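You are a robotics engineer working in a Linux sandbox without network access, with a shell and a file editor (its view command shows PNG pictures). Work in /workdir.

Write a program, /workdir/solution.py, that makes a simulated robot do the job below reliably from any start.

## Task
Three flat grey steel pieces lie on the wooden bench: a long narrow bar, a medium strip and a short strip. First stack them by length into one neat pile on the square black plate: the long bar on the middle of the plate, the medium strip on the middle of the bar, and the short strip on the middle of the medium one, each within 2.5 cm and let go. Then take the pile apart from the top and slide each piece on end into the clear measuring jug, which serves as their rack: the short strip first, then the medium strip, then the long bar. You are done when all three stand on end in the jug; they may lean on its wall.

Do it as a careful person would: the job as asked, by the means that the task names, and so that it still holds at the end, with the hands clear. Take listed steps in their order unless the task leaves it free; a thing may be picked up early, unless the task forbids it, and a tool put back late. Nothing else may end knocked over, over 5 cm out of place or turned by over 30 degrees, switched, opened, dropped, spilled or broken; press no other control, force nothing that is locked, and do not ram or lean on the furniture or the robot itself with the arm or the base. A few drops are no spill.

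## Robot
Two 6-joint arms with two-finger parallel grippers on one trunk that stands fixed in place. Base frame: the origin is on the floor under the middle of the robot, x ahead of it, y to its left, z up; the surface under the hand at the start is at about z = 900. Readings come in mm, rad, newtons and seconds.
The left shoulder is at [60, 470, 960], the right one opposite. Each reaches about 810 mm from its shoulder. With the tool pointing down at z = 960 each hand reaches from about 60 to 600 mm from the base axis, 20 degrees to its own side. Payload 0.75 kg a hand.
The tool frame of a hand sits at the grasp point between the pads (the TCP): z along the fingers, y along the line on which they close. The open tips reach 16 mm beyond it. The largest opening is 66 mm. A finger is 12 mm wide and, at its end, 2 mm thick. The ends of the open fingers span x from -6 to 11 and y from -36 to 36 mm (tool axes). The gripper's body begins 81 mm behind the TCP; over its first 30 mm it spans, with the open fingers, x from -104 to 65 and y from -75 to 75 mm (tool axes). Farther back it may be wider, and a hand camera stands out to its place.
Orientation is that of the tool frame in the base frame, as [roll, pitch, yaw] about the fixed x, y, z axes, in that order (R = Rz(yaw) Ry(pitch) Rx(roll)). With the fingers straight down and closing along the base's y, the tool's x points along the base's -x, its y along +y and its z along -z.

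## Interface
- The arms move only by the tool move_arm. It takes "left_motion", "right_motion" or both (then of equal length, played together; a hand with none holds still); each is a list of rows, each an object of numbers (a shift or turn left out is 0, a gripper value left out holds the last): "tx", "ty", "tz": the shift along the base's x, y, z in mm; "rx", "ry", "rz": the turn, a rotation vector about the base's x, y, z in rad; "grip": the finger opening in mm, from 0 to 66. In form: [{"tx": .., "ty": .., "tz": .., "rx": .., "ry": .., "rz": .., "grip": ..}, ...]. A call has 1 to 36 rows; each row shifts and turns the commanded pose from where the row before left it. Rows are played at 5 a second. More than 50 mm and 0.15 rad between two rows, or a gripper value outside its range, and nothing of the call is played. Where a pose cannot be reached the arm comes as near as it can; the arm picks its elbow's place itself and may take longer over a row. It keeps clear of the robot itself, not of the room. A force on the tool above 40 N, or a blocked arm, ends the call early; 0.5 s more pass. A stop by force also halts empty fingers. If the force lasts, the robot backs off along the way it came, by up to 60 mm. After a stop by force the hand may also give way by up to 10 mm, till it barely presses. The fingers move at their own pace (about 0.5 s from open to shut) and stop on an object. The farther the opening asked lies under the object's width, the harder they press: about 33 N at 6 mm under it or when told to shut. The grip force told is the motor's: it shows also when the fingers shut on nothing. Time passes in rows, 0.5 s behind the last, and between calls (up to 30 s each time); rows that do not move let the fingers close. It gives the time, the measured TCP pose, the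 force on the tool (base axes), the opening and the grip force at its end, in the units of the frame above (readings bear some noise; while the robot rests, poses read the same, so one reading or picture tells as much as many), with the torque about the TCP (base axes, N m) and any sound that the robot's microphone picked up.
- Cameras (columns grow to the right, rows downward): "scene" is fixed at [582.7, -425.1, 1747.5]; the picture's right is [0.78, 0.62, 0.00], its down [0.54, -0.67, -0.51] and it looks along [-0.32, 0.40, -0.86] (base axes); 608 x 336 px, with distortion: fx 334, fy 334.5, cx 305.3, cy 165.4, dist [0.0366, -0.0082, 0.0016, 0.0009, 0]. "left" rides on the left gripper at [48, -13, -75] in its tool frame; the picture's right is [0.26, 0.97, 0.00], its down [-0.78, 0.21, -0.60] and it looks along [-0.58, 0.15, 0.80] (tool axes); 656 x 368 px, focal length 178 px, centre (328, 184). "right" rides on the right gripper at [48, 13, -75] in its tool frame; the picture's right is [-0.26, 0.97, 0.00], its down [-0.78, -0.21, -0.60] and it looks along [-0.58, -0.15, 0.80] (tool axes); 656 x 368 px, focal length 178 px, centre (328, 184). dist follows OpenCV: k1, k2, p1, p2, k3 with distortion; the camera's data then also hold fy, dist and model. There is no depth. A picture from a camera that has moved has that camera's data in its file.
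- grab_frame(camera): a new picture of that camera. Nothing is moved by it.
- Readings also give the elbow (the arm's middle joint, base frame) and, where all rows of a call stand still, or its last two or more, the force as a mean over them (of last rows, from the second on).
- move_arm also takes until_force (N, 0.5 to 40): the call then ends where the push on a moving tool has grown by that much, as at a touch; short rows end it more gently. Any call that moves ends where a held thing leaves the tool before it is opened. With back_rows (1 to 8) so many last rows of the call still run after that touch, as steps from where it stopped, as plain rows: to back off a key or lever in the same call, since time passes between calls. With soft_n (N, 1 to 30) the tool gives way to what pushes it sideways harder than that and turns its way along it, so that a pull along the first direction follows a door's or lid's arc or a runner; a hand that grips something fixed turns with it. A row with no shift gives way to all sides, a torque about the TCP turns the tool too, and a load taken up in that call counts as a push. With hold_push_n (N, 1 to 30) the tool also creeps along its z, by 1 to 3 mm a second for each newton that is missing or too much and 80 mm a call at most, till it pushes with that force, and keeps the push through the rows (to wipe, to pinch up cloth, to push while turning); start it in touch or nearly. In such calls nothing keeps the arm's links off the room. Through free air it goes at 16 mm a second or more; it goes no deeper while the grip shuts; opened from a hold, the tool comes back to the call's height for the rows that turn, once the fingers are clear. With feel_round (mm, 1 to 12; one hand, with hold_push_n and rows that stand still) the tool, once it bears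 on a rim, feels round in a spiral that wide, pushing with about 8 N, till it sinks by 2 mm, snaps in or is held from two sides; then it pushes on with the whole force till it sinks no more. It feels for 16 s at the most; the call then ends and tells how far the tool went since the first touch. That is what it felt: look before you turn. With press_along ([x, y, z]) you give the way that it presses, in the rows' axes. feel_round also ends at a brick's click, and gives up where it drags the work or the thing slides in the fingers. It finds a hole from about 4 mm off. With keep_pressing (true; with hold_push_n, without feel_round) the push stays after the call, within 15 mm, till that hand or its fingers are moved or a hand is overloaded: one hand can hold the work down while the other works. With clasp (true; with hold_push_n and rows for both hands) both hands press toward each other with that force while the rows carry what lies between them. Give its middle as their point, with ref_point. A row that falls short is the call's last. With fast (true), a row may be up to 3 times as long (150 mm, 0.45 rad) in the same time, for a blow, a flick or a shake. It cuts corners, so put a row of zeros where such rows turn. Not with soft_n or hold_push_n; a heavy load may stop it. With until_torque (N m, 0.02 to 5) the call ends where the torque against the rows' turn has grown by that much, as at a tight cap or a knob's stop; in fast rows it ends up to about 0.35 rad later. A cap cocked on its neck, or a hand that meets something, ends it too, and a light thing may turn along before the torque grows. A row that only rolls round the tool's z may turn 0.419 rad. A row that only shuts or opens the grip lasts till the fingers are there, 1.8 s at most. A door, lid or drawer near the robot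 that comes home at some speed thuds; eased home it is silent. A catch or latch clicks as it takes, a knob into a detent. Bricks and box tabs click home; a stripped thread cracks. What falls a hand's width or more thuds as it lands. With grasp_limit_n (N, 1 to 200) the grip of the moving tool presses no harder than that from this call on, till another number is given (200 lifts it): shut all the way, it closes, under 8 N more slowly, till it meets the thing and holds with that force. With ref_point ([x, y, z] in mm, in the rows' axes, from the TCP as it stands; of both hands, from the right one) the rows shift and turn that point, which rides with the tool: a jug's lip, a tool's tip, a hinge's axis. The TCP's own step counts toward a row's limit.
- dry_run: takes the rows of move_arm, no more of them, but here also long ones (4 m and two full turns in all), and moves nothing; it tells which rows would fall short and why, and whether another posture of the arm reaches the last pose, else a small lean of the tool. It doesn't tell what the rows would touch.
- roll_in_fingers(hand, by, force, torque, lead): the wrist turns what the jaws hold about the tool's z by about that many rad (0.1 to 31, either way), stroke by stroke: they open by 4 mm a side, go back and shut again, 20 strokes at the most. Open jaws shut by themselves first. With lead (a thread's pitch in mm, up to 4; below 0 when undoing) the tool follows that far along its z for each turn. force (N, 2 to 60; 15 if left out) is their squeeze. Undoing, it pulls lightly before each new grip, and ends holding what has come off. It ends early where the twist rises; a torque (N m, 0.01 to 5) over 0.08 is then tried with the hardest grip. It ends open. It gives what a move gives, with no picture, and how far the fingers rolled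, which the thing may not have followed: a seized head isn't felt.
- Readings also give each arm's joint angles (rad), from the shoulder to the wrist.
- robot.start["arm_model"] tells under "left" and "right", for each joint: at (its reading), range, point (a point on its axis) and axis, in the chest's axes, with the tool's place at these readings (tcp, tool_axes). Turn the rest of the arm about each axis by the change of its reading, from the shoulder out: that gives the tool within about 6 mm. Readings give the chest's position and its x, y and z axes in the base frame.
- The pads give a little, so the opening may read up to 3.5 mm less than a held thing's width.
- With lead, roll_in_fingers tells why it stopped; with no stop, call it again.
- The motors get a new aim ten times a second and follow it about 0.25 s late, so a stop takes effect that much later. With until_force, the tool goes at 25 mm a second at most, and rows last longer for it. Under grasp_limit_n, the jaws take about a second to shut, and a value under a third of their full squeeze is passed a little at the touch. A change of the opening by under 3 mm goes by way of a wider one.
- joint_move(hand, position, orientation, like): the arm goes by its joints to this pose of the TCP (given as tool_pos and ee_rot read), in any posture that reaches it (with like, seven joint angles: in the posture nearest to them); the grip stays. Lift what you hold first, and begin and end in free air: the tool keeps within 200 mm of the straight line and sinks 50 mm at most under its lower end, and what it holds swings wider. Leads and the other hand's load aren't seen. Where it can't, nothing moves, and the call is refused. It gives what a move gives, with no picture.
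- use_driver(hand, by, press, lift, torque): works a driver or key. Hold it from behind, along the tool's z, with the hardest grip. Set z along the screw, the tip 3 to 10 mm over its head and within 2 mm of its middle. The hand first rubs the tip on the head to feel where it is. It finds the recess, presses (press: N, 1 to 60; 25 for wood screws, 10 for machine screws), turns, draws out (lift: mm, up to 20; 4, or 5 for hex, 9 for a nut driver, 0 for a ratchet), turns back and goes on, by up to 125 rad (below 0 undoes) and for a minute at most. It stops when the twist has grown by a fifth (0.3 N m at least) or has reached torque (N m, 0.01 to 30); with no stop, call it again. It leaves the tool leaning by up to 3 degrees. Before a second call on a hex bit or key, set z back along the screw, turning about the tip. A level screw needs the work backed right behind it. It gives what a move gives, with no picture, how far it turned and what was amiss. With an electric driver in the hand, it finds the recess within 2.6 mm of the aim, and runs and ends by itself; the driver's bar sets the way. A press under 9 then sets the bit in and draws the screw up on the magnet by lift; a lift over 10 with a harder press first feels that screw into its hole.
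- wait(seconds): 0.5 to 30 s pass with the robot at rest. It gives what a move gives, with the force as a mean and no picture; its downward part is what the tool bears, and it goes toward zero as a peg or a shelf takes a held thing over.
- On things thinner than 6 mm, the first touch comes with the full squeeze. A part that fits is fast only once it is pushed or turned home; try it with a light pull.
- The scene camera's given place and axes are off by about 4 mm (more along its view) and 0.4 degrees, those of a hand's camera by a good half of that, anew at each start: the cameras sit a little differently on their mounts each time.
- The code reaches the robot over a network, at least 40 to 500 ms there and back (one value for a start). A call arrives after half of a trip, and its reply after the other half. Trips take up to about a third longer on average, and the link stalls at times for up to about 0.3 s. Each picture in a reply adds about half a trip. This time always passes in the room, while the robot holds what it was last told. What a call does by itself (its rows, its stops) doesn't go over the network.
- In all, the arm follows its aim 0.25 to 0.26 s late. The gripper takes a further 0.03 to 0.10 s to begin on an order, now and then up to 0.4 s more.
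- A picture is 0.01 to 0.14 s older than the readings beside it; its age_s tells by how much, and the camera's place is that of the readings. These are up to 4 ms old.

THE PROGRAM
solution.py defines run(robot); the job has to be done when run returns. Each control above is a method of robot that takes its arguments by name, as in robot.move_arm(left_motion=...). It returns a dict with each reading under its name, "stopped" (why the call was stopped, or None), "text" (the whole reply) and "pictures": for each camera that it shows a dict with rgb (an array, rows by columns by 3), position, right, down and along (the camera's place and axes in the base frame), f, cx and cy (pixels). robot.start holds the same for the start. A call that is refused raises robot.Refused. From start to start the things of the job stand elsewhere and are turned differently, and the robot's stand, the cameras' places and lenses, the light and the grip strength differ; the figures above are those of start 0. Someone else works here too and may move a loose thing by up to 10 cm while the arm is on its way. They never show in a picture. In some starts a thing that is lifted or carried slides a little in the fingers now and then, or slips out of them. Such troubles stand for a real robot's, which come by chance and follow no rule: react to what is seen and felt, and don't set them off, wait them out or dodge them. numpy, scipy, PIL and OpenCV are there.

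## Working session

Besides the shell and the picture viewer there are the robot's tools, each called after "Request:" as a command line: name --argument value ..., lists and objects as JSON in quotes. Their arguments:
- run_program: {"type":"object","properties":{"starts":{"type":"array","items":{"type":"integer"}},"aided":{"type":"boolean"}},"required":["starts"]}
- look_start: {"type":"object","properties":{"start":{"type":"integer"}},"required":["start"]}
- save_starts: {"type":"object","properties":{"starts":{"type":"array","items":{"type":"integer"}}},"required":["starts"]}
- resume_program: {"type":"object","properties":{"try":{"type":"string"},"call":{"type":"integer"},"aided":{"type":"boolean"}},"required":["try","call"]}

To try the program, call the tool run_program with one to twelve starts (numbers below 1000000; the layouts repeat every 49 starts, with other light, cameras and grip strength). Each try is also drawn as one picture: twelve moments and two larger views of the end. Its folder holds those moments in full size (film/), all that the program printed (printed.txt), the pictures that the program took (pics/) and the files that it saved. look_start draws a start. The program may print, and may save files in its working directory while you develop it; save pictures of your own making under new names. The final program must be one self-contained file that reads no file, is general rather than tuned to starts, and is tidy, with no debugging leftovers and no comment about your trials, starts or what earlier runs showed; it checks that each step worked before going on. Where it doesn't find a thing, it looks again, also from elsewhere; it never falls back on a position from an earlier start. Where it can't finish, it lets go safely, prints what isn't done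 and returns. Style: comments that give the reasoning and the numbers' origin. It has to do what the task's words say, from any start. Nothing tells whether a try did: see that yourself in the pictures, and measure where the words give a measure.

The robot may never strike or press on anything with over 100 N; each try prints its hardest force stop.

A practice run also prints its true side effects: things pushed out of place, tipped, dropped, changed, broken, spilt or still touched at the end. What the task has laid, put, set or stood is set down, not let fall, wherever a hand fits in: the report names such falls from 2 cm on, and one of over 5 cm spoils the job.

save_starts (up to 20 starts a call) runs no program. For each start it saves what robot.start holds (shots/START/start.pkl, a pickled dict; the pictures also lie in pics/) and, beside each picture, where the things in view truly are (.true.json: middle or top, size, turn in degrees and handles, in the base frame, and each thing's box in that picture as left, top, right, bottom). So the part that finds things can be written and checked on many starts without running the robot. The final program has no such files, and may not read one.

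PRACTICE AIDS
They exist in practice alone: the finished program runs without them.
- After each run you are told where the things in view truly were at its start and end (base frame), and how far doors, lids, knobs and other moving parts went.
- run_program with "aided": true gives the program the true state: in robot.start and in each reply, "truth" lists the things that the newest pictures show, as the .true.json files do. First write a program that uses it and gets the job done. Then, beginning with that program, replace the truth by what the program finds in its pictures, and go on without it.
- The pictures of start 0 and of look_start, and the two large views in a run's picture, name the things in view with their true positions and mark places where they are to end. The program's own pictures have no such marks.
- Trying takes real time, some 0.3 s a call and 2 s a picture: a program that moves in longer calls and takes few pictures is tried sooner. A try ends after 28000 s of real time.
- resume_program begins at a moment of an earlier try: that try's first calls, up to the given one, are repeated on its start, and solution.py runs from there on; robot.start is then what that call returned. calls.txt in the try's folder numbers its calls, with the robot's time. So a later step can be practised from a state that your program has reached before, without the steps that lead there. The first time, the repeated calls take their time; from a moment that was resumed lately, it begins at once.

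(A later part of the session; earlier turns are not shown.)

```bash
cd /workdir && wc -l src/*.py && cat src/p2.py
```

```text
    83 src/devhook.py
   251 src/p1.py
   671 src/p2.py
   496 src/p3.py
   720 src/p4.py
  2221 total


# ------------------------------------------------------------------------------------ seeing

# Scores of a search: enough to confirm a thing where it was expected, and to take it to be elsewhere.
LIKELY, SURE = 0.45, 0.7
WORKTOP = block((310, 694), (-450, 450), (BENCH, BENCH), (49, 113, 1))  # points all over the bench's middle


def sample(image, pixels):
    """The image's values at pixels (..., 2), interpolated."""
    flat = np.asarray(pixels, np.float32).reshape(-1, 2)
    padded = np.zeros((-(-max(len(flat), 1) // 1024) * 1024, 2), np.float32)  # OpenCV wants short rows
    padded[:len(flat)] = flat
    values = cv2.remap(image, padded.reshape(-1, 1024, 2), None, cv2.INTER_LINEAR,
                       borderMode=cv2.BORDER_REPLICATE)
    return values.reshape(len(padded), -1)[:len(flat)].reshape(pixels.shape[:-1] + image.shape[2:])


def tint(rgb):
    return np.log((rgb[..., 0] + 4) / (rgb[..., 2] + 4))


def shade(rgb):
    return np.log(rgb.mean(-1) + 10)


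class Picture:
    """One picture, with the hand's pose, opening and load if a hand's camera took it."""

    def __init__(self, source, data, opening=OPEN, held=None):
        self.source, self.opening, self.held = source, opening, held
        self.told = camera_pose(data)
        self.focal = np.array([data["f"], data.get("fy", data["f"])], float)
        self.centre = np.array([data["cx"], data["cy"]], float)
        self.distortion = data.get("dist")
        self.rgb = cv2.GaussianBlur(np.asarray(data["rgb"], np.float32), (0, 0), 0.6)
        self.wood = 0.0

    def pixels(self, camera, points):
        local = (points - camera[:3, 3]) @ camera[:3, :3]
        # Points behind the camera or far to its side land well outside the picture.
        xy = local[..., :2] / np.maximum(local[..., 2:], 0.02 * length(local)[..., None])
        if self.distortion is not None:
            k1, k2, p1, p2, k3 = self.distortion
            x, y = xy[..., 0], xy[..., 1]
            r2 = np.minimum(x * x + y * y, 1.5)
            gain = 1 + r2 * (k1 + r2 * (k2 + r2 * k3))
            xy = np.stack([x * gain + 2 * p1 * x * y + p2 * (r2 + 2 * x * x),
                           y * gain + 2 * p2 * x * y + p1 * (r2 + 2 * y * y)], -1)
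        return xy * self.focal + self.centre

    def blind(self, camera, shapes, margin):
        """1 on the picture's border and within `margin` pixels of the convex shapes, else 0."""
        mask = np.zeros(self.rgb.shape[:2], np.uint8)
        for points in shapes:
            if ((points - camera[:3, 3]) @ camera[:3, 2]).max() > 0:
                cv2.fillConvexPoly(mask, cv2.convexHull(self.pixels(camera, points).astype(np.int32)), 1)
        mask = cv2.dilate(mask, np.ones((2 * margin + 1,) * 2, np.uint8))
        mask[:2] = mask[-2:] = mask[:, :2] = mask[:, -2:] = 1
        return mask.astype(np.float32)

    def foreground(self):
        """Convex shapes of the fingers and their load, in the tool frame."""
        fingers = [finger_sections(self.opening, side) for side in (-1, 1)]
        shapes = [np.concatenate(pair) for sections in fingers for pair in zip(sections, sections[1:])]
        return shapes + ([carry(self.held.frame, body(self.held.name, (12, 2, 2), 2.0))] if self.held else [])

    def grey(self, rgb):
        """0 for wood, 1 for steel, water and the plate.

        Steel may look anything from dark to white, but its tint stays 0.35 to 0.7 under the wood's,
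        whatever the light's colour.
        """
        return np.clip((self.wood - tint(rgb) - 0.14) / 0.2, 0, 1)

    def grey_edge(self, inner, outer):
        """1 where something grey ends, either on wood or on another shade of grey."""
        a, b = self.grey(inner), self.grey(outer)
        return a - b + a * b * 0.8 * np.clip(np.abs(shade(outer) - shade(inner)) / 0.25, 0, 1)

    @staticmethod
    def water_edge(inner, outer):
        """Glass greys the wood a little and water more, so any rise of the tint counts."""
        return np.clip((tint(outer) - tint(inner)) / 0.15, -1, 1)

    @staticmethod
    def black_edge(inner, outer):
        return np.clip((shade(outer) - shade(inner)) / 0.8, 0, 1) * (inner.mean(-1) < 70)

    @staticmethod
    def any_edge(inner, outer):
        return np.clip(np.hypot(shade(outer) - shade(inner), tint(outer) - tint(inner)) / 0.3, 0, 1)

    def snap(self, pixels, normals, reach, contrast, blind):
        """Find short edges near where they are expected, along their normals.

        `pixels` (n, k, 2) lie along each edge. Returns each edge's offset in pixels, its contrast,
        and whether it is in view.
        """
        offsets = np.arange(-reach - 4, reach + 4.01, 0.5)
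        probes = pixels[:, None] + offsets[:, None, None] * normals[:, None, None]
        profile = sample(self.rgb, probes).mean(2)
        hidden = sample(blind, probes).max(2) > 0.2
        rows, near = np.arange(len(pixels))[:, None], slice(8, -8)
        # First by the kind of edge, 1.5 px to either side; of equal ones the nearest wins.
        strength = np.where(hidden[:, 4:-12] | hidden[:, 12:-4], 0,
                            contrast(profile[:, 5:-11], profile[:, 11:-5]))
        smooth = cv2.blur(strength.astype(np.float32), (3, 1))
        best = 8 + np.argmax(smooth - 0.2 * np.abs(offsets[near]) / reach, 1)[:, None]
        # Then to a part of a pixel, where the colour changes fastest from the one side's to the other's.
        mix = np.stack([profile.mean(-1), 2 * (profile[..., 0] - profile[..., 2])], -1)
        change = mix[rows, best + 5] - mix[rows, best - 5]
        around = best + np.arange(-3, 4)
        slope = ((mix[rows, around + 1] - mix[rows, around - 1]) * change).sum(-1)
        weight = np.maximum(slope - 0.5 * slope.max(1, keepdims=True), 0) + 1e-9
        return ((weight * offsets[around]).sum(1) / weight.sum(1), strength[rows, best - 8][:, 0],
                ~hidden[:, len(offsets) // 2 - 5:len(offsets) // 2 + 6].any(1))


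class Outline:
    """Short stretches of a thing's edges, in the thing's own frame."""

    def __init__(self, name, lines, contrast, step):
        """`lines` holds each edge's two ends and a direction out of the thing."""
        self.name, self.contrast = name, contrast
        points, outward, edge = [], [], []
        for index, (a, b, out) in enumerate(lines):
            count = max(1, round(length(b - a) / step))
            shares = np.linspace(0, 1, 4 * count + 4)[2:-2].reshape(count, 4, 1)
            points.append(a + shares * (b - a))
            outward += [out] * count
            edge += [index] * count
        self.points, self.outward, self.edge = np.concatenate(points), np.array(outward), np.array(edge)

    def seen(self, picture, camera, frame):
        """The stretches' pixels and their outward normals in the picture."""
        points = carry(frame, self.points)
        pixels = picture.pixels(camera, points)
        along = pixels[:, -1] - pixels[:, 0]
        normals = along[:, ::-1] * [-1, 1] / (length(along)[:, None] + 1e-9)
        out = picture.pixels(camera, points[:, 0] + self.outward @ frame[:3, :3].T) - pixels[:, 0]
        return pixels, normals * np.sign((out * normals).sum(1))[:, None]


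def rectangle(name, heights):
    """The four edges of a flat thing, far end first, at the given heights in its frame."""
    half = np.array(SIZE[name]) / 2
    lines = []
    for out, z in zip(heading(np.arange(4) * np.pi / 2), heights):
        middle, across = out * half + UP * z, np.cross(UP, out) * half
        lines.append((middle - across, middle + across, out))
    return lines


def around(place, reach):
    return place[0] - reach, place[0] + reach, place[1] - reach, place[1] + reach


def jug_radius(z):
    return FOOT_RADIUS + (RIM_RADIUS - FOOT_RADIUS) * (z - BENCH) / (JUG_RIM - BENCH)


def ring(radius, z, count=16):
    return heading(np.arange(count) * 2 * np.pi / count) * radius + UP * z


def water_outline(eye, count):
    """The silhouette of the jug's water for cameras at `eye` (..., 3) from the jug's axis.

    The glass itself hardly shows. Returns points (..., count, 3) and the directions out of it.
    """
    out = ring(1.0, 0.0, count)
    top, foot = ring(jug_radius(WATER_LEVEL) - 2, WATER_LEVEL, count), ring(FOOT_RADIUS, BENCH + 2, count)
    eye = eye[..., None, :]
    shadow = eye + (top - eye) * (eye[..., 2:] - BENCH) / np.maximum(eye[..., 2:] - WATER_LEVEL, 1)
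    return np.where(((shadow - foot) * out).sum(-1, keepdims=True) > 0, top, foot), out


class World:
    """Where the things are and how the cameras and arms err, as one Gaussian estimate."""

    def __init__(self, arms):
        self.arms = arms
        # Standard deviations. An arm errs by offsets of its joints (mostly the wrist's), by a
        # shift as a whole, and by a rest that changes as it moves; its camera sits a little off.
        spreads = {"scene": [5.0] * 3 + [0.007] * 3}
        for side in arms:
            spreads[side, "joints"] = [0.015, 0.012, 0.015, 0.05, 0.04, 0.05]
            spreads[side, "shift"] = [8.0] * 3
            spreads[side, "rest"] = [2.0] * 3 + [0.005] * 3
            spreads[side, "mount"] = [2.3] * 3 + [0.0045] * 3
        spreads.update({name: [1.0] * 3 for name in THINGS})
        ends = np.cumsum([len(s) for s in spreads.values()])
        self.slot = {key: np.arange(end - len(s), end) for (key, s), end in zip(spreads.items(), ends)}
        self.spread = np.concatenate(list(spreads.values()))
        self.state, self.covariance = np.zeros(len(self.spread)), np.diag(self.spread ** 2)
        self.lying = {}      # known things, each after those it lies on: its height and slopes
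        self.readings = {}   # each arm's pose as last read
        self.loads = dict.fromkeys(arms)
        self.looked_from = {}
        self.handle_votes = np.zeros(len(BEARINGS))
        self.jug_content = WATER_LEVEL  # how high what is in the jug reaches

    # -- poses

    def true_pose(self, side, reading, state=None):
        state, arm = self.state if state is None else state, self.arms[side]
        T = arm.tool(arm.joints(reading) + state[self.slot[side, "joints"]])
        return nudged(shifted(T, state[self.slot[side, "shift"]]), state[self.slot[side, "rest"]])

    def joints(self, side, T):
        """The joint readings at which the hand truly is at the poses T."""
        T = shifted(nudged(T, -self.state[self.slot[side, "rest"]]), -self.state[self.slot[side, "shift"]])
        return self.arms[side].joints(T) - self.state[self.slot[side, "joints"]]

    def camera(self, picture, state=None):
        state, side = self.state if state is None else state, picture.source
        if side == "scene":
            return nudged(picture.told, state[self.slot[side]])
        mount = self.arms[side].mount
        return (self.true_pose(side, picture.told @ np.linalg.inv(mount), state)
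                @ nudged(mount, state[self.slot[side, "mount"]]))

    def tool(self, picture, state=None):
        side = picture.source
        return self.true_pose(side, picture.told @ np.linalg.inv(self.arms[side].mount), state)

    def place(self, name):
        """A thing's x, y and yaw."""
        return self.state[self.slot[name]].copy()

    def frame(self, name, state=None):
        x, y, yaw = (self.state if state is None else state)[self.slot[name]]
        if name == JUG:
            return pose(np.eye(3), [x, y, 0])
        return self.lying_frame(name, (x, y, yaw), self.lying[name])

    @staticmethod
    def lying_frame(name, place, rest):
        R = turn(2, place[2]) @ turn(1, -rest[1]) @ turn(0, rest[2])
        return pose(R, [place[0], place[1], rest[0] + SIZE[name][2] / 2])

    def flat_things(self, but=()):
        return [name for name in self.lying if name != JUG and name not in but]

    def gap(self, name, points):
        """How far points lie outside a flat thing, seen from above; below 0 inside it."""
        x, y, yaw = self.place(name)
        beyond = np.abs((points[..., :2] - [x, y]) @ turn(2, yaw)[:2, :2]) - np.array(SIZE[name][:2]) / 2
        return length(np.maximum(beyond, 0)) + np.minimum(beyond.max(-1), 0)

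    def ground(self, points, but=(), margin=0.0):
        """The height of what lies at, or within `margin` of, the points."""
        height = np.full(points.shape[:-1], BENCH)
        for name in self.flat_things(but):
            top = self.lying[name][0] + SIZE[name][2]
            height = np.where(self.gap(name, points) < margin, np.maximum(height, top), height)
        return height

    def height_at(self, name, point):
        """The height of a flat thing's top over a point."""
        frame = self.frame(name)
        return frame[2, 3] + SIZE[name][2] / 2 - (point - frame[:3, 3])[:2] @ frame[:2, 2] / frame[2, 2]

    def resting(self, name, place):
        """How a flat thing comes to rest there: as low as what lies under it allows."""
        local = body(name, (23, 5, 1), -2.0)
        heights = self.ground(carry(pose(turn(2, place[2]), [*place[:2], 0]), local), [name])
        if name == PLATE or np.ptp(heights) == 0:
            return np.array([BENCH if name == PLATE else heights[0], 0, 0])
        return linprog([1, 0, 0], -np.c_[np.ones(len(local)), local[:, :2]], -heights, bounds=(None, None)).x

    def put(self, name, place, spread=6.0):
        """Forget where a thing was, and take it to be at `place` within `spread`."""
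        slot = self.slot[name]
        self.state[slot] = place
        self.covariance[slot] = self.covariance[:, slot] = 0
        self.covariance[slot, slot] = np.square([spread, spread, spread / 100])
        self.lying[name] = None if name == JUG else self.resting(name, place)

    def lose(self, name, point=(0, 0)):
        """Forget where a piece lies. The search for it goes round the point, if one is given."""
        self.put(name, [*point[:2], 0])
        del self.lying[name]

    def lying_on(self, name):
        """The pieces that lie on a flat thing."""
        order = self.flat_things()
        return [other for other in order if name in order[:order.index(other)] and other != PLATE
                and self.lying[other][0] > self.lying[name][0] + 1
                and self.gap(name, carry(self.frame(other), body(other, (12, 3, 1)))).min() < -2]

    # -- what a picture can show

    def arm_shapes(self, side, T):
        """Convex shapes that enclose an arm whose hand is at T."""
        arm = self.arms[side]
        joints = [arm.shoulder - 60 * UP, arm.elbow(arm.joints(T)), arm.wrist(T)]
        ball = np.concatenate([ring(42, 0, 8), ring(30, 30, 4), ring(30, -30, 4)])
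        links = [np.concatenate([a + ball, b + ball]) for a, b in zip(joints, joints[1:])]
        if self.loads[side]:
            links.append(carry(T @ self.loads[side].frame, body(self.loads[side].name)))
        return links + [carry(T, part) for part in (
            block((-30, 30), (-75, 75), (-70, -120)), block((-104, 65), (-28, 28), (-70, -140)),
< truncated lines 313-440 >
...sed.append(outline)
                    chosen.append(good)
                    offsets.append(offset)
                    normals.append(normal)
                    groups.append(100 * len(used) + outline.edge * (outline.name != JUG))
            if not used:
                break
            good = np.concatenate(chosen)
            offsets, normals, groups = (np.concatenate(v)[good] for v in (offsets, normals, groups))
            H = np.einsum("ni,nij->nj", normals, self.sensitivity(picture, used, state)[good])
            innovation = offsets + H @ (state - self.state)
            # A stretch is good to half a pixel, and those of one edge share as much again.
            # Those that the fit leaves far off count for less.
            shared = H @ self.covariance @ H.T + 0.4 ** 2 * (groups[:, None] == groups)
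            left = offsets * 0.5
            for _ in range(4):
                inverse = np.linalg.inv(shared + np.diag(0.5 ** 2 * (1 + (left / (0.25 * reach)) ** 2) ** 2))
                gain = self.covariance @ H.T @ inverse
                state = self.state + gain @ innovation
                left = innovation - H @ (state - self.state)
            covariance = self.covariance - gain @ H @ self.covariance
        if used:
            self.state, self.covariance = state, (covariance + covariance.T) / 2
        return confirmed

    def confirms(self, outline, shown, good):
        """Whether enough of a thing's edges were found to rule out that it has been shifted."""
        if outline.name in (JUG, None):
            return good.sum() >= max(0.7 * shown.sum(), 9)
        found = np.bincount(outline.edge, good) > 0.6 * np.bincount(outline.edge, shown)
        if outline.name == PLATE or self.lying_on(outline.name):  # mostly hidden, so a corner has to do
            return found[::2].any() and found[1::2].any() and good.sum() >= 0.8 * shown.sum()
        return found.sum() >= 3

    def feel(self, side, height):
        """Learn from a touch that the fingertips are at this height, within a millimetre."""
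        def tips(state):
            return tip_height(self.true_pose(side, self.readings[side], state))

        H = np.array([tips(self.state + 1e-4 * e) - tips(self.state) for e in np.eye(len(self.state))]) / 1e-4
        gain = self.covariance @ H / (H @ self.covariance @ H + 1.0)
        self.state = self.state + gain * (height - tips(self.state))
        self.covariance = self.covariance - np.outer(gain, H @ self.covariance)

    # -- searching

    def search_flat(self, picture, name, area, height, prefer=None):
        """The best place for a flat thing whose top is at `height`, with its score.

        The picture is warped to a view from above, in which each side of the rectangle is scored
        by the share of it that is an edge. A side that is hidden scores a little, so a whole
        rectangle gets 1, one with a hidden end about 0.7 and one with a wrong end under 0.5.
        """
        camera, middle = self.camera(picture), np.array([area[0] + area[1], area[2] + area[3]]) / 2
        grain = length(camera[:3, 3] - [*middle, height]) / picture.focal[0]
        cell, skip = (2.0, 1) if grain < 1.2 else (2.0, 2) if grain < 2 else (3.0, 3)
        half = np.array(SIZE[name][:2]) / 2 / cell
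        count = int(np.hypot(area[1] - area[0], area[3] - area[2]) / cell + 2 * half[0]) + 8
        steps = (np.arange(count) - (count - 1) / 2) * cell
        points = np.stack(np.meshgrid(steps + middle[0], steps + middle[1], [height]), -1)[:, :, 0]
        pixels = picture.pixels(camera, points)
        rgb, shown = sample(picture.rgb, pixels), sample(self.blind(picture, name), pixels) < 0.2
        allowed = (np.abs(points[..., :2] - middle) <= [(area[1] - area[0]) / 2, (area[3] - area[2]) / 2]).all(-1)
        # Toward the bench's edges and its back, a grey rectangle is likelier to be part of something else.
        remote = np.maximum(np.abs(points[..., 0] - 480) - 190, np.abs(points[..., 1]) - 450)
        bonus = np.where(allowed, -0.15 * np.clip(remote / 40, 0, 1), -9.0)
        for other in self.flat_things([name, *self.lying_on(name)]):
            if name != PLATE and self.lying[other][0] + SIZE[other][2] > height - SIZE[name][2] + 3:
                bonus -= 9 * (self.gap(other, points) < 0)
        if prefer is not None:
            bonus -= 0.1 * np.minimum(length(points[..., :2] - prefer[:2]) / 15, 1)
        plan = np.dstack([picture.grey(rgb), shade(rgb), shown, bonus]).astype(np.float32)

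        def score(yaw):
            warp = cv2.getRotationMatrix2D(((count - 1) / 2,) * 2, float(yaw / DEG), 1)
            grey, light, seen, extra = cv2.split(cv2.warpAffine(plan, warp, (count, count), borderValue=(0, 0, 0, -9)))
            sides, views = [], []
            for axis, reach, span in ((1, half[0], half[1]), (0, half[1], half[0])):
                (a, b), (light_a, light_b), (seen_a, seen_b) = (
                    (np.roll(v, skip, axis), np.roll(v, -skip - 1, axis)) for v in (grey, light, seen))
                both = (seen_a * seen_b > 0.9).astype(np.float32)
                step = a * b * 0.8 * np.minimum(np.abs(light_a - light_b) / 0.25, 1)
                box = (1, int(2 * span) - 2 | 1) if axis else (int(2 * span) - 2 | 1, 1)
                view = cv2.blur(both, box)
                for sign in (1, -1):
                    move = -int(round(sign * reach - 0.5))
                    views.append(np.roll(view, move, axis))
                    sides.append(np.roll(cv2.blur((sign * (a - b) + step) * both, box), move, axis)
                                 + 0.45 * (1 - views[-1]))
            inside = cv2.blur(np.where(seen > 0.9, grey, 0.8), [int(2 * h) - 2 * skip | 1 for h in half])
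            total = 0.125 * sum(sides) + 0.5 * np.minimum.reduce(sides) - (1 - inside) + extra
            row, column = np.unravel_index(np.argmax(total), total.shape)
            xy = middle + turn(2, yaw)[:2, :2] @ [steps[column], steps[row]]
            return float(total[row, column]), (xy[0], xy[1], yaw)

        first = 0 if prefer is None else prefer[2]
        best = max(score(first + a * DEG) for a in range(0, 90 if name == PLATE else 180, 4))
        return max(score(best[1][2] + a * DEG) for a in (-2, -1, 0, 1, 2))

    def search_jug(self, picture, area):
        """The best place for the jug, scored like a flat thing by the outline of its water."""
        camera, blind = self.camera(picture), self.blind(picture, JUG)

        def score(x, y):
            axes = np.stack([x, y, 0 * x], -1)
            taken = self.ground(axes, margin=FOOT_RADIUS - 15) > BENCH
            points, out = water_outline(camera[:3, 3] - axes, 24)
            inner, outer = (picture.pixels(camera, axes[:, None] + points + 5 * s * out) for s in (-1, 1))
            shown = sample(blind, inner) + sample(blind, outer) < 0.2
            inside = sample(picture.rgb, inner)
            edge = picture.water_edge(inside, sample(picture.rgb, outer))
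            # Against a grey background the water has no outline, and wood is no water.
            shown &= picture.grey(sample(picture.rgb, picture.pixels(camera, axes[:, None] + points + 14 * out))) < 0.95
            edge = np.where(shown, edge - (picture.grey(inside) < 0.15), 0.25)
            total = edge.mean(1) - taken
            best = np.argmax(total)
            return float(total[best]), (x[best], y[best], 0.0)

        _, (x, y, _) = score(*grid(np.arange(area[0], area[1], 5), np.arange(area[2], area[3], 5)))
        return score(*grid(x + np.arange(-5, 6), y + np.arange(-5, 6)))

    def vote_handle(self, picture):
        """Add this picture's evidence on the handle: a band that is greyer than both its sides."""
        camera, axis = self.camera(picture), self.frame(JUG)[:3, 3]
        points = axis + heading(BEARINGS)[:, None] * HANDLE[:, :1] + UP * HANDLE[:, 1:2]
        pixels = picture.pixels(camera, points)
        along = np.gradient(pixels, axis=1)
        normals = along[..., ::-1] * [-1, 1] / (length(along)[..., None] + 1e-9)
        # The handle is a flat strap, some 8 mm thick.
        wide = picture.pixels(camera, points + heading(BEARINGS + np.pi / 2)[:, None] * HANDLE[:, 2:]) - pixels
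        scale = picture.focal[0] / length(points - camera[:3, 3])
        reach = (np.abs((wide * normals).sum(-1)) + 7 * scale + 1)[..., None] * normals
        glass = carry(self.frame(JUG), np.concatenate([ring(jug_radius(z), z) for z in (BENCH, JUG_RIM)]))
        blind = np.maximum(self.blind(picture, JUG), picture.blind(camera, [glass], 0))
        probes = np.stack([pixels, pixels - reach, pixels + reach])
        smooth = cv2.GaussianBlur(picture.rgb, (0, 0), 0.8)
        middle, left, right = tint(sample(smooth, probes))
        shown = (sample(blind, probes).max(0) < 0.2) & (np.minimum(left, right) > picture.wood - 0.25)
        # Wood grain alone makes up to 0.02 of tint.
        self.handle_votes += (shown * np.clip((np.minimum(left, right) - middle - 0.02) / 0.04, -0.5, 1.5)).sum(1)

    def handle_bearings(self):
        """Which bearings the handle may have, as far as the pictures tell."""
        return self.handle_votes > self.handle_votes.max() - 5

    def whereabouts(self, name):
        """The area in which a thing is searched for: around its place if it has one, else the whole bench."""
        # Someone may have moved it by 10 cm, and one that has slipped may have toppled farther.
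        return around(self.place(name), 115 if name in self.lying else 170) if self.place(name).any() else AREA

    def relocate(self, picture, name):
        """Search the picture for a thing, and return the best score and place."""
        known, place, area = name in self.lying, self.place(name), self.whereabouts(name)
        if name == JUG:
            return self.search_jug(picture, area)
        if name == PLATE:
            return self.search_flat(picture, name, area, BENCH + SIZE[name][2] / 2, place if known else None)
        tops = {other: self.lying[other][0] + SIZE[other][2] for other in self.flat_things([name])}
        if known:  # it may have been pushed off what it lay on
            level = self.lying[name][0]
            searches = [(area, level)] + [(area, top) for top in (BENCH, *tops.values()) if top < level - 2]
        else:  # or have fallen onto another
            searches = [(area, BENCH)] + [(around(place, 100), top) for other, top in tops.items()
                                          if self.gap(other, place) < 70]
        best = (-np.inf,)
        for area, level in searches:
            if best[0] < SURE:
                best = max(best, self.search_flat(picture, name, area, level + SIZE[name][2], place if known else None))
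        return best

    def moved_to(self, name, place):
        """Take note that a thing lies elsewhere; what lay on it is taken to have gone along."""
        old = self.place(name)
        riders = self.lying_on(name)
        turned = wrap(place[2] - old[2], np.pi / 2 if name == PLATE else np.pi)
        for thing in [name] + riders:
            self.lying.pop(thing, None)
        self.put(name, place, 15.0)
        if name == PLATE:
            self.lying = {PLATE: self.lying[PLATE], **self.lying}
        for rider in riders:
            self.put(rider, np.array(place) * [1, 1, 0] + turn(2, turned) @ (self.place(rider) - old * [1, 1, 0]) + UP * turned)
        if name == JUG and length((old - place)[:2]) > 20:
            self.handle_votes[:] = 0

    def study(self, picture, wanted):
        """Learn from a picture, search it for the wanted things, and return those that it shows."""
        self.prepare(picture)
        before, kept = (self.state.copy(), self.covariance.copy()), True
        confirmed = self.refine(picture, self.align(picture))
        # What lies under a piece that has stayed has stayed too.
        seen = {name for name in wanted if confirmed.intersection([name, *self.lying_on(name)])}
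        for name in [name for name in wanted if name not in seen]:
            score, place = self.relocate(picture, name)
            step = self.place(name) - place
            stayed = (name in self.lying and length(step[:2]) < 10
                      and abs(wrap(step[2], np.pi / 2 if name == PLATE else np.pi)) < 5 * DEG)
            if stayed and score > LIKELY:
                seen.add(name)
            elif score > (SURE if name != JUG else LIKELY + 0.1):
                if kept:  # the fit so far has used a wrong place
                    self.state, self.covariance = before
                    kept = False
                self.moved_to(name, place)
                seen.add(name)
        if not kept:
            confirmed = self.refine(picture, self.align(picture))
        if JUG in confirmed and self.handle_bearings().sum() > 5:
            self.vote_handle(picture)
        return seen

    def gauge(self, picture, held, swings):
        """How a piece hangs in the fingers, or None if the picture does not show it."""
        name, picture.held = held.name, None
        camera, blind = np.linalg.inv(self.tool(picture)) @ self.camera(picture), self.blind(picture, None)
        # The hand's camera sees the underside's long edges, and both edges of the end it holds.
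        under, over = (rectangle(name, [z * SIZE[name][2] / 2] * 4) for z in (-1, 1))
        outline = Outline(name, [under[1], under[3], under[2], over[2]], picture.any_edge, 12)
        swing, ahead, above = grid(swings, held.ahead + np.arange(-10, 25, 1.5), np.arange(-7.5, 4, 1.5))
        frames = Held(name, swing, ahead, above).frame
        middles = outline.points.mean(1)
        inner, outer = (picture.pixels(camera, carry(frames, middles + 1.5 * s * outline.outward)) for s in (-1, 1))
        contrast = picture.any_edge(sample(picture.rgb, inner), sample(picture.rgb, outer))
        best = np.argmax(np.where(sample(blind, inner) + sample(blind, outer) < 0.2, contrast, 0.4).sum(1))

        def view(v):
            return outline.seen(picture, camera, nudged(Held(name, *v[:3]).frame, [0, v[3], 0, v[4], 0, v[5]]))

        spread = np.array([0.3, 10, 3, 1, 0.02, 0.02])
        fit = prior = np.array([swing[best], ahead[best], above[best], 0, 0, 0])
        for reach in (4, 3, 2):
            pixels, normals = view(fit)
            offsets, strength, shown = picture.snap(pixels, normals, reach, outline.contrast, blind)
            good = shown & (strength > 0.45) & (outline.edge != 2)
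            goal = pixels.mean(1) + offsets[:, None] * normals
            fit = least_squares(lambda v: np.r_[((view(v)[0].mean(1) - goal) * normals).sum(1)[good] / 0.5, (v - prior) / spread],
                                fit, x_scale=spread, loss="soft_l1").x
        sides = [(good & (outline.edge == k)).sum() for k in (0, 1)]
        return Held(name, *fit[:3]) if min(sides) >= 2 and good.sum() > 0.5 * (shown & (outline.edge != 2)).sum() else None
```

```bash
cd /workdir && cat src/p1.py && cat dv.py && cat t1.py && cat t12.py && cat lk.py
```

```text
"""Stack three steel pieces on the plate, then stand them on end in the jug.

Units are mm and rad in the robot's base frame; a pose is a 4 x 4 matrix.

The arms' readings are off by millimetres and degrees, so every picture is used twice: the edges
of the things correct both their places and a model of those errors (class World). All motion is
planned in true poses and turned into readings at the last moment (class Hand).

The pieces are too flat to be gripped from the side and too heavy to be held level by one end.
So each is pinched near one end, that end is raised, and the piece swivels between the fingertips
under its own weight until it hangs; then it is clamped and lowered to the jug's floor.
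"""
import contextlib

import cv2
import numpy as np
from scipy.optimize import least_squares, linprog
from scipy.spatial.transform import Rotation

DEG = np.pi / 180
UP = np.array([0.0, 0.0, 1.0])
BENCH = 900.0
# The part of the bench that is searched (x from, x to, y from, y to): all that the arms can reach.
AREA = (230.0, 740.0, -560.0, 600.0)

BAR, MEDIUM, SHORT, PLATE, JUG = "long bar", "medium strip", "short strip", "plate", "jug"
PIECES = (BAR, MEDIUM, SHORT)
THINGS = PIECES + (PLATE, JUG)
# Length, width and thickness.
SIZE = {BAR: (220, 30, 10), MEDIUM: (150, 50, 8), SHORT: (120, 50, 8), PLATE: (140, 140, 6)}
WEIGHT = {name: np.prod(SIZE[name]) * 77e-6 for name in PIECES}  # in N, as steel
# The moment about a shoulder (N m) up to which it lifts: that of the rated payload, half a metre out.
# Beyond it the shoulder still holds and lowers, since then its friction helps.
LIFTS = 13.6
# The jug is a cone; its handle and its spout stand out on opposite sides.
JUG_FLOOR, JUG_RIM, WATER_LEVEL = 904.0, 1045.0, 968.5
FOOT_RADIUS, RIM_RADIUS, WALL, HANDLE_REACH, SPOUT_REACH = 50.5, 60.0, 2.5, 101.0, 72.0
# The middle line of the handle: radius, height and half its width.
HANDLE = np.array([[68, 1035, 12], [77, 1035, 12], [86, 1032, 11], [93, 1025, 10], [96, 1012, 9], [96, 998, 8],
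                   [96, 984, 8], [96, 970, 7], [95, 956, 6], [95, 942, 5]], float)
BEARINGS = np.arange(72) * 5 * DEG

OPEN = 66.0
# Cross-sections of a finger: tool z, x from and to, and from and to outward of the pad's plane.
FINGER = np.array([[16, -2, 8, 0, 2], [-20, -12, 16, 1, 17], [-42, -14, 22, 3, 23],
                   [-55, -17, 28, 5, 26], [-70, -17, 24, 5, 26], [-100, -30, 21, 5, 26]], float)
# The outline of an open fingertip as its own camera sees it: tool x, outward of the pad, tool z.
FINGERTIP = np.array([[15.4, 17.2, -20], [8, 2, 16.2], [8, 0, 16.2], [-1.8, 0, 16.2], [-14.3, 3.3, -20]])


class Stuck(Exception):
    """A step cannot be done as things stand; the text says why."""


# ---------------------------------------------------------------------------------- geometry

def turn(axis, angle):
    """Rotation matrices about axis 0, 1 or 2, for any array of angles."""
    angle = np.asarray(angle, float)
    i, j = (axis + 1) % 3, (axis + 2) % 3
    R = np.zeros(angle.shape + (3, 3))
    R[..., axis, axis] = 1
    R[..., i, i] = R[..., j, j] = np.cos(angle)
    R[..., j, i] = np.sin(angle)
    R[..., i, j] = -R[..., j, i]
    return R


def pose(R, p):
    p = np.asarray(p, float)
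    T = np.zeros(np.broadcast_shapes(R.shape[:-2], p.shape[:-1]) + (4, 4))
    T[..., :3, :3], T[..., :3, 3], T[..., 3, 3] = R, p, 1
    return T


def carry(T, points):
    """Points (k, 3) given in the frames T (..., 4, 4), as (..., k, 3) in the outer frame."""
    return points @ np.swapaxes(T[..., :3, :3], -1, -2) + T[..., None, :3, 3]


def nudged(T, twist):
    """T shifted by twist[:3] and turned about its own origin by twist[3:], in the outer axes."""
    R = cv2.Rodrigues(np.array(twist[3:], float))[0]
    return pose(R @ T[..., :3, :3], T[..., :3, 3] + twist[:3])


def twist_between(start, goal):
    return np.r_[(goal - start)[:3, 3], Rotation.from_matrix(goal[:3, :3] @ start[:3, :3].T).as_rotvec()]


def apart(a, b):
    """How far poses lie from each other; a turn counts as the way of a 200 mm lever."""
    change = a - b
    return np.maximum(length(change[..., :3, 3]), 200 * np.sqrt((change[..., :3, :3] ** 2).sum((-2, -1)) / 2))


def strides(T):
    return apart(T[..., 1:, :, :], T[..., :-1, :, :])


def shifted(T, shift):
    return pose(T[..., :3, :3], T[..., :3, 3] + shift)


def heading(yaw):
    yaw = np.asarray(yaw, float)
    return np.stack([np.cos(yaw), np.sin(yaw), 0 * yaw], -1)


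def wrap(angle, period=2 * np.pi):
    return (angle + period / 2) % period - period / 2


def length(vectors):
    return np.sqrt((np.asarray(vectors) ** 2).sum(-1))


def grid(*axes):
    """All combinations of the values given, as one flat array for each axis."""
    return [a.ravel() for a in np.meshgrid(*[np.asarray(a, float) for a in axes], indexing="ij")]


def block(x, y, z, counts=(2, 2, 2)):
    """Points that fill a box given by its three ranges."""
    return np.stack(grid(*[np.linspace(*r, n) for r, n in zip((x, y, z), counts)]), -1)


def body(name, counts=(2, 2, 2), grown=0.0):
    """Points of a flat thing in its own frame, which lies in its middle with x along it."""
    return block(*[(-s / 2 - grown, s / 2 + grown) for s in SIZE[name]], counts)


def hand_pose(point, yaw, tilt, anchor=(0.0, 0.0, 0.0)):
    """The tool pose that has the tool point `anchor` at `point`.

    The fingers close level and across the heading `yaw`; they point down and, by `tilt`, ahead.
    """
    R = turn(2, yaw) @ turn(1, -np.asarray(tilt)) @ np.diag([-1.0, 1.0, -1.0])
    return pose(R, point - (R @ np.asarray(anchor, float)[..., None])[..., 0])


def yaw_and_tilt(T):
    return np.arctan2(-T[..., 0, 1], T[..., 1, 1]), np.arctan2(-T[..., 2, 0], -T[..., 2, 2])


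def finger_sections(opening, side):
    """The corners of one finger's cross-sections, in the tool frame."""
    return np.array([[[x, side * (opening / 2 + y), z] for x in (x0, x1) for y in (y0, y1)]
                     for z, x0, x1, y0, y1 in FINGER])


def tip_height(T):
    """The height of the fingertips' lowest corner."""
    return carry(T, FINGERTIP[2:4])[..., 2].min(-1)


class Arm:
    """The kinematics of an arm: waist, rise of the upper arm, elbow, roll, wrist bend, spin."""

    TOOL_ON_LINK = np.array([[0.0, 0, 1], [0, 1, 0], [-1, 0, 0]])

    def __init__(self, side, start):
        model = start["arm_model"][side]
        points = np.array(model["point"], float)
        self.side = side
        self.shoulder = points[1] + start["chest position"]
        self.upper, self.fore = length(points[3] - points[1]), length(points[5] - points[3])
        self.hand = length(np.array(model["tcp"]) - points[5])
        self.mount = np.linalg.inv(self.reading(start)) @ camera_pose(start["pictures"][side])

    def reading(self, reply):
        R = Rotation.from_euler("xyz", reply[self.side + "_ee_rot"]).as_matrix()
        return pose(R, reply[self.side + "_tool_pos"])

    def bearing(self, point):
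        return np.arctan2(point[..., 1] - self.shoulder[1], point[..., 0] - self.shoulder[0])

    def wrist(self, T):
        return T[..., :3, 3] - self.hand * T[..., :3, 2]

    def elbow(self, q):
        return self.shoulder + self.upper * (turn(2, q[..., 0]) @ turn(1, -q[..., 1]))[..., 0]

    def burden(self, T, load):
        """The moment about the shoulder in N m, with the arm's 2.6 kg lumped at elbow, wrist and tool."""
        q = self.joints(T)
        moment = sum(weight * (point - self.shoulder) for weight, point in (
            (10.6, self.elbow(q)), (10.6, self.wrist(T)), (4.5 + np.asarray(load)[..., None], T[..., :3, 3])))
        return (moment * heading(q[..., 0])).sum(-1) / 1000

    def joints(self, T):
        """Joint angles for tool poses; a wrist out of reach gives a straight elbow."""
        to_wrist = self.wrist(T) - self.shoulder
        span, a, b = length(to_wrist), self.upper, self.fore
        waist = np.arctan2(to_wrist[..., 1], to_wrist[..., 0])
        rise = (np.arcsin(to_wrist[..., 2] / span)
                + np.arccos(np.clip((a * a + span ** 2 - b * b) / (2 * a * span), -1, 1)))
        elbow = np.arccos(np.clip((span ** 2 - a * a - b * b) / (2 * a * b), -1, 1))
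        M = turn(1, rise - elbow) @ turn(2, -waist) @ T[..., :3, :3] @ self.TOOL_ON_LINK.T
        return np.stack([waist, rise, elbow, np.arctan2(M[..., 1, 0], -M[..., 2, 0]),
                         np.arccos(np.clip(M[..., 0, 0], -1, 1)),
                         np.arctan2(M[..., 0, 1], M[..., 0, 2])], -1)

    def tool(self, q):
        fore = turn(2, q[..., 0]) @ turn(1, q[..., 2] - q[..., 1])
        link = fore @ turn(0, q[..., 3]) @ turn(1, q[..., 4]) @ turn(0, q[..., 5])
        return pose(link @ self.TOOL_ON_LINK,
                    self.elbow(q) + self.fore * fore[..., 0] + self.hand * link[..., 0])


def camera_pose(data):
    left, _, right = np.linalg.svd(np.array([data["right"], data["down"], data["along"]], float).T)
    return pose(left @ right, data["position"])


class Held:
    """A piece between the fingertips, which leaves it three freedoms in the pads' plane.

    `swing` is the angle from the fingers' direction to the piece's far end, toward the camera's
    side; `ahead` and `above` place the piece's middle from the fingertips, along it and across it.
    """

    TIPS = np.array([5.0, 0.0, 13.0])

    def __init__(self, name, swing, ahead, above):
        self.name, self.swing, self.ahead, self.above = name, swing, ahead, above
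        along = np.stack([np.sin(swing), 0 * swing, np.cos(swing)], -1)
        normal = np.stack([-np.cos(swing), 0 * swing, np.sin(swing)], -1)
        axes = np.stack([along, np.cross(normal, along), normal], -1)
        self.frame = pose(axes, self.TIPS + along * np.asarray(ahead)[..., None]
                          + normal * np.asarray(above)[..., None])

    @classmethod
    def between(cls, name, tool, piece):
        """The hold of fingers at the pose `tool` on a piece at the pose `piece`."""
        relative = np.linalg.inv(tool) @ piece
        along = relative[:3, 0] * np.sign(relative[1, 1])
        offset = relative[:3, 3] - cls.TIPS
        return cls(name, np.arctan2(along[0], along[2]), offset @ along, offset @ relative[:3, 2])

    def swung(self, swing):
        return Held(self.name, swing, self.ahead, self.above)

    @property
    def hangs(self):
        return self.ahead > 20 and self.swing > -40 * DEG

    @property
    def foot(self):
        """The middle of the far end, in the tool frame."""
        return self.frame[:3, 3] + self.frame[:3, 0] * SIZE[self.name][0] / 2
import json,pickle,numpy as np,cv2
from mont import mont
def load(i):
    s=pickle.load(open(f'/workdir/shots/{i}/start.pkl','rb'))
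    T={}
    for c in ['scene','left','right']:
        for t in json.load(open(f'/workdir/shots/{i}/pics/000_{c}.true.json'))['things']:
            T[t['name']]=t
    return s,T
def proj(p,P):
    P=np.asarray(P,float)-np.asarray(p['position'])
    x=P@np.asarray(p['right']);y=P@np.asarray(p['down']);z=P@np.asarray(p['along'])
    z=np.maximum(z,1)
    x=x/z;y=y/z
    if 'dist' in p:
        k1,k2,p1,p2,k3=p['dist'];r2=x*x+y*y;g=1+k1*r2+k2*r2*r2+k3*r2**3
        x,y=x*g+2*p1*x*y+p2*(r2+2*x*x),y*g+p1*(r2+2*y*y)+2*p2*x*y
    return np.stack([p['cx']+p['f']*x,p['cy']+p.get('fy',p['f'])*y],-1)
def rect(t,z=None):
    a=np.radians(t['yaw']);u=np.array([np.cos(a),np.sin(a),0]);v=np.array([-np.sin(a),np.cos(a),0])
    c=np.array(t['centre'],float);c[2]=t['foot_top_z'][1] if z is None else z
    L,W=t['size'][:2]
    return np.array([c+u*L/2*i+v*W/2*j for i,j in [(1,1),(1,-1),(-1,-1),(-1,1)]])
def circ(c,r,z,n=60):
    a=np.linspace(0,2*np.pi,n);return np.stack([c[0]+r*np.cos(a),c[1]+r*np.sin(a),z+0*a],-1)
def draw(im,p,P,col,s=1,closed=True):
    cv2.polylines(im,[np.round(((proj(p,P)+.5)*s-.5)*16).clip(-1e6,1e6).astype(np.int32)],closed,col,1,cv2.LINE_AA,4)
PIECES=['sawn flat bar','long butt strip','short butt strip','scaly cover plate']
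def overlay(p,T,s=1):
    im=cv2.resize(p['rgb'][:,:,::-1],None,fx=s,fy=s,interpolation=cv2.INTER_CUBIC)
    for n in PIECES:
        if n in T: draw(im,p,rect(T[n]),(0,255,0),s)
    j=T['water jug'];draw(im,p,circ(j['centre'],60,1045),(0,255,255),s);draw(im,p,circ(j['centre'],50,900),(0,255,255),s)
    return im
exec(open('src/p1.py').read());exec(open('src/p2.py').read())
import pickle,time,sys
from dv import load,mont
np.set_printoptions(precision=1,suppress=True,linewidth=200)
TN={BAR:'sawn flat bar',MEDIUM:'long butt strip',SHORT:'short butt strip',PLATE:'scaly cover plate',JUG:'water jug'}
def tplace(T,n):
    t=T[TN[n]];c=np.array(t['centre'],float);a=np.radians(t['yaw'])
    if n==JUG:c=c-14.5*heading(a)
    return np.array([c[0],c[1],a])
def show(w,pic,s=1):
    im=cv2.resize(pic.rgb[:,:,::-1].clip(0,255).astype(np.uint8),None,fx=s,fy=s,interpolation=cv2.INTER_CUBIC)
    for n in list(w.lying)+([None] if pic.source!='scene' else []):
        o=w.outline(pic,n) if n else w.fingertips(pic);px,nr=w.view(pic,o,w.state);off,st,sh=pic.snap(px,nr,2,o.contrast,w.blind(pic,n) if n else pic.blind(None,[],0))
        for p,a,b in zip(px,st,sh):
            if b: cv2.polylines(im,[np.round(((p+.5)*s-.5)*16).astype(np.int32)],False,(0,255,0) if a>.45 else (0,0,255),1,cv2.LINE_AA,4)
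    return im
def errs(w,T): return ' '.join(f"{n[:3]}{(lambda d:np.r_[d[:2],wrap(d[2],np.pi/(2 if n==PLATE else 1))/DEG*(n!=JUG)])(w.place(n)-tplace(T,n))}" for n in w.lying)
if __name__=='__main__':
  ims=[]
  for i in (0,4,13,27):
    s,_=load(i);L=pickle.load(open(f'runs/008_start{i}/log.pkl','rb'));w=World({h:Arm(h,s) for h in('left','right')})
    for n in (PLATE,JUG)+PIECES: w.put(n,tplace(L[0]['T'],n)+[3,-3,.02])
    for k,l in enumerate(L):
        t0=time.time();w.readings={h:a.reading(l['state']) for h,a in w.arms.items()}
        pic=Picture(l['cam'],l['pic'],l['state'].get(l['cam']+'_gripper_width',66));w.prepare(pic);c0=w.camera(pic);f=w.refine(pic,w.align(pic));c1=w.camera(pic)
        if k%4==0 or k<2: print(i,l['cam'][0],'d',(c1-c0)[:3,3],'%.1f'%(length((c1-c0)[:3,:3].ravel())/1.41/DEG),{(n or 'f')[:3]:round(float(v),1) for n,v in f.items()},errs(w,l['T']),'%.1fs'%(time.time()-t0))
        if k in(0,1,14) and i!=4: ims.append(show(w,pic))
  cv2.imwrite('dev/a.png',mont([cv2.resize(m,(656,368)) for m in ims],3))
import sys
src=open('t1.py').read().split("if __name__")[0];exec(src)
R=[]
for i in range(int(sys.argv[1]),98,2):
    s,T=load(i);w=World({h:Arm(h,s) for h in('left','right')});w.readings={h:a.reading(s) for h,a in w.arms.items()}
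    pic=Picture('scene',s['pictures']['scene']);w.prepare(pic);cam=w.camera(pic);bl=w.blind(pic,None)
    for n in (PLATE,BAR,MEDIUM,SHORT):
        if TN[n] not in T: continue
        P=tplace(T,n);vis=1-sample(bl,pic.pixels(cam,carry(pose(turn(2,P[2]),[P[0],P[1],905]),body(n,(8,4,1),10)))).mean()
        sc,pl=w.search_flat(pic,n,(P[0]-20,P[0]+20,P[1]-20,P[1]+20),BENCH+SIZE[n][2]/(2 if n==PLATE else 1),P*[9,9,1]);sc+=.1
        w.put(n,pl);del w.lying[n];w.lying['x']=np.array([900.,0,0]);SIZE['x']=(60,60,8);w.slot['x']=w.slot[n]
        fs,fp=w.search_flat(pic,n,AREA,BENCH+SIZE[n][2]/(2 if n==PLATE else 1)) if i%3==0 else (0,None)
        del w.lying['x'],w.slot['x'];w.put(n,pl)
        R.append((i,n,vis,sc,fs,fp))
for n in (PLATE,BAR,MEDIUM,SHORT):
    t=sorted((round(r[3],2),r[0]) for r in R if r[1]==n and r[2]>.99);f=sorted(((round(r[4],2),r[0],tuple(np.round(r[5][:2]).astype(int).tolist())) for r in R if r[1]==n and r[5]),reverse=True)
    print(n,len(t),t[:6],'| false',f[:5])
"""replay logged looks: python lk.py run idx...  (-r: rerun study; -p plain)"""
import sys,pickle,time
exec(open('t1.py').read().split("if __name__")[0]);exec(open('src/p3.py').read())
def world_of(L,snap):
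    w=World({h:Arm(h,L['start']) for h in('left','right')});w.__dict__.update(pickle.loads(pickle.dumps(snap)));w.loads={k:held_of(v) for k,v in w.loads.items()};return w
def held_of(t): return None if t is None else Held(*t)
def pic_of(e): return Picture(e['source'],e['data'],e['opening'],held_of(e['held']))
if __name__=='__main__':
    a=[x for x in sys.argv[1:] if not x.startswith('-')];L=pickle.load(open(a[0]+'/log.pkl','rb'));ims=[]
    for i in map(int,a[1:]):
        e=L['looks'][i];pic=pic_of(e)
        if '-r' in sys.argv and e['kind']=='study':
            w=world_of(L,e['before']);print(i,w.study(pic,e['wanted']),errs(w,e['T']) if e['T'] else '')
        else: w=world_of(L,e.get('after',e['before']));w2=world_of(L,e['before']);w2.prepare(pic)
        im=pic.rgb[:,:,::-1].clip(0,255).astype(np.uint8).copy() if '-p' in sys.argv else show(w,pic)
        cv2.putText(im,str(i),(5,18),0,.6,(0,255,255),2);ims.append(cv2.resize(im,(656,368)))
    cv2.imwrite('dev/a.png',mont(ims,3 if len(ims)>4 else 2))
```

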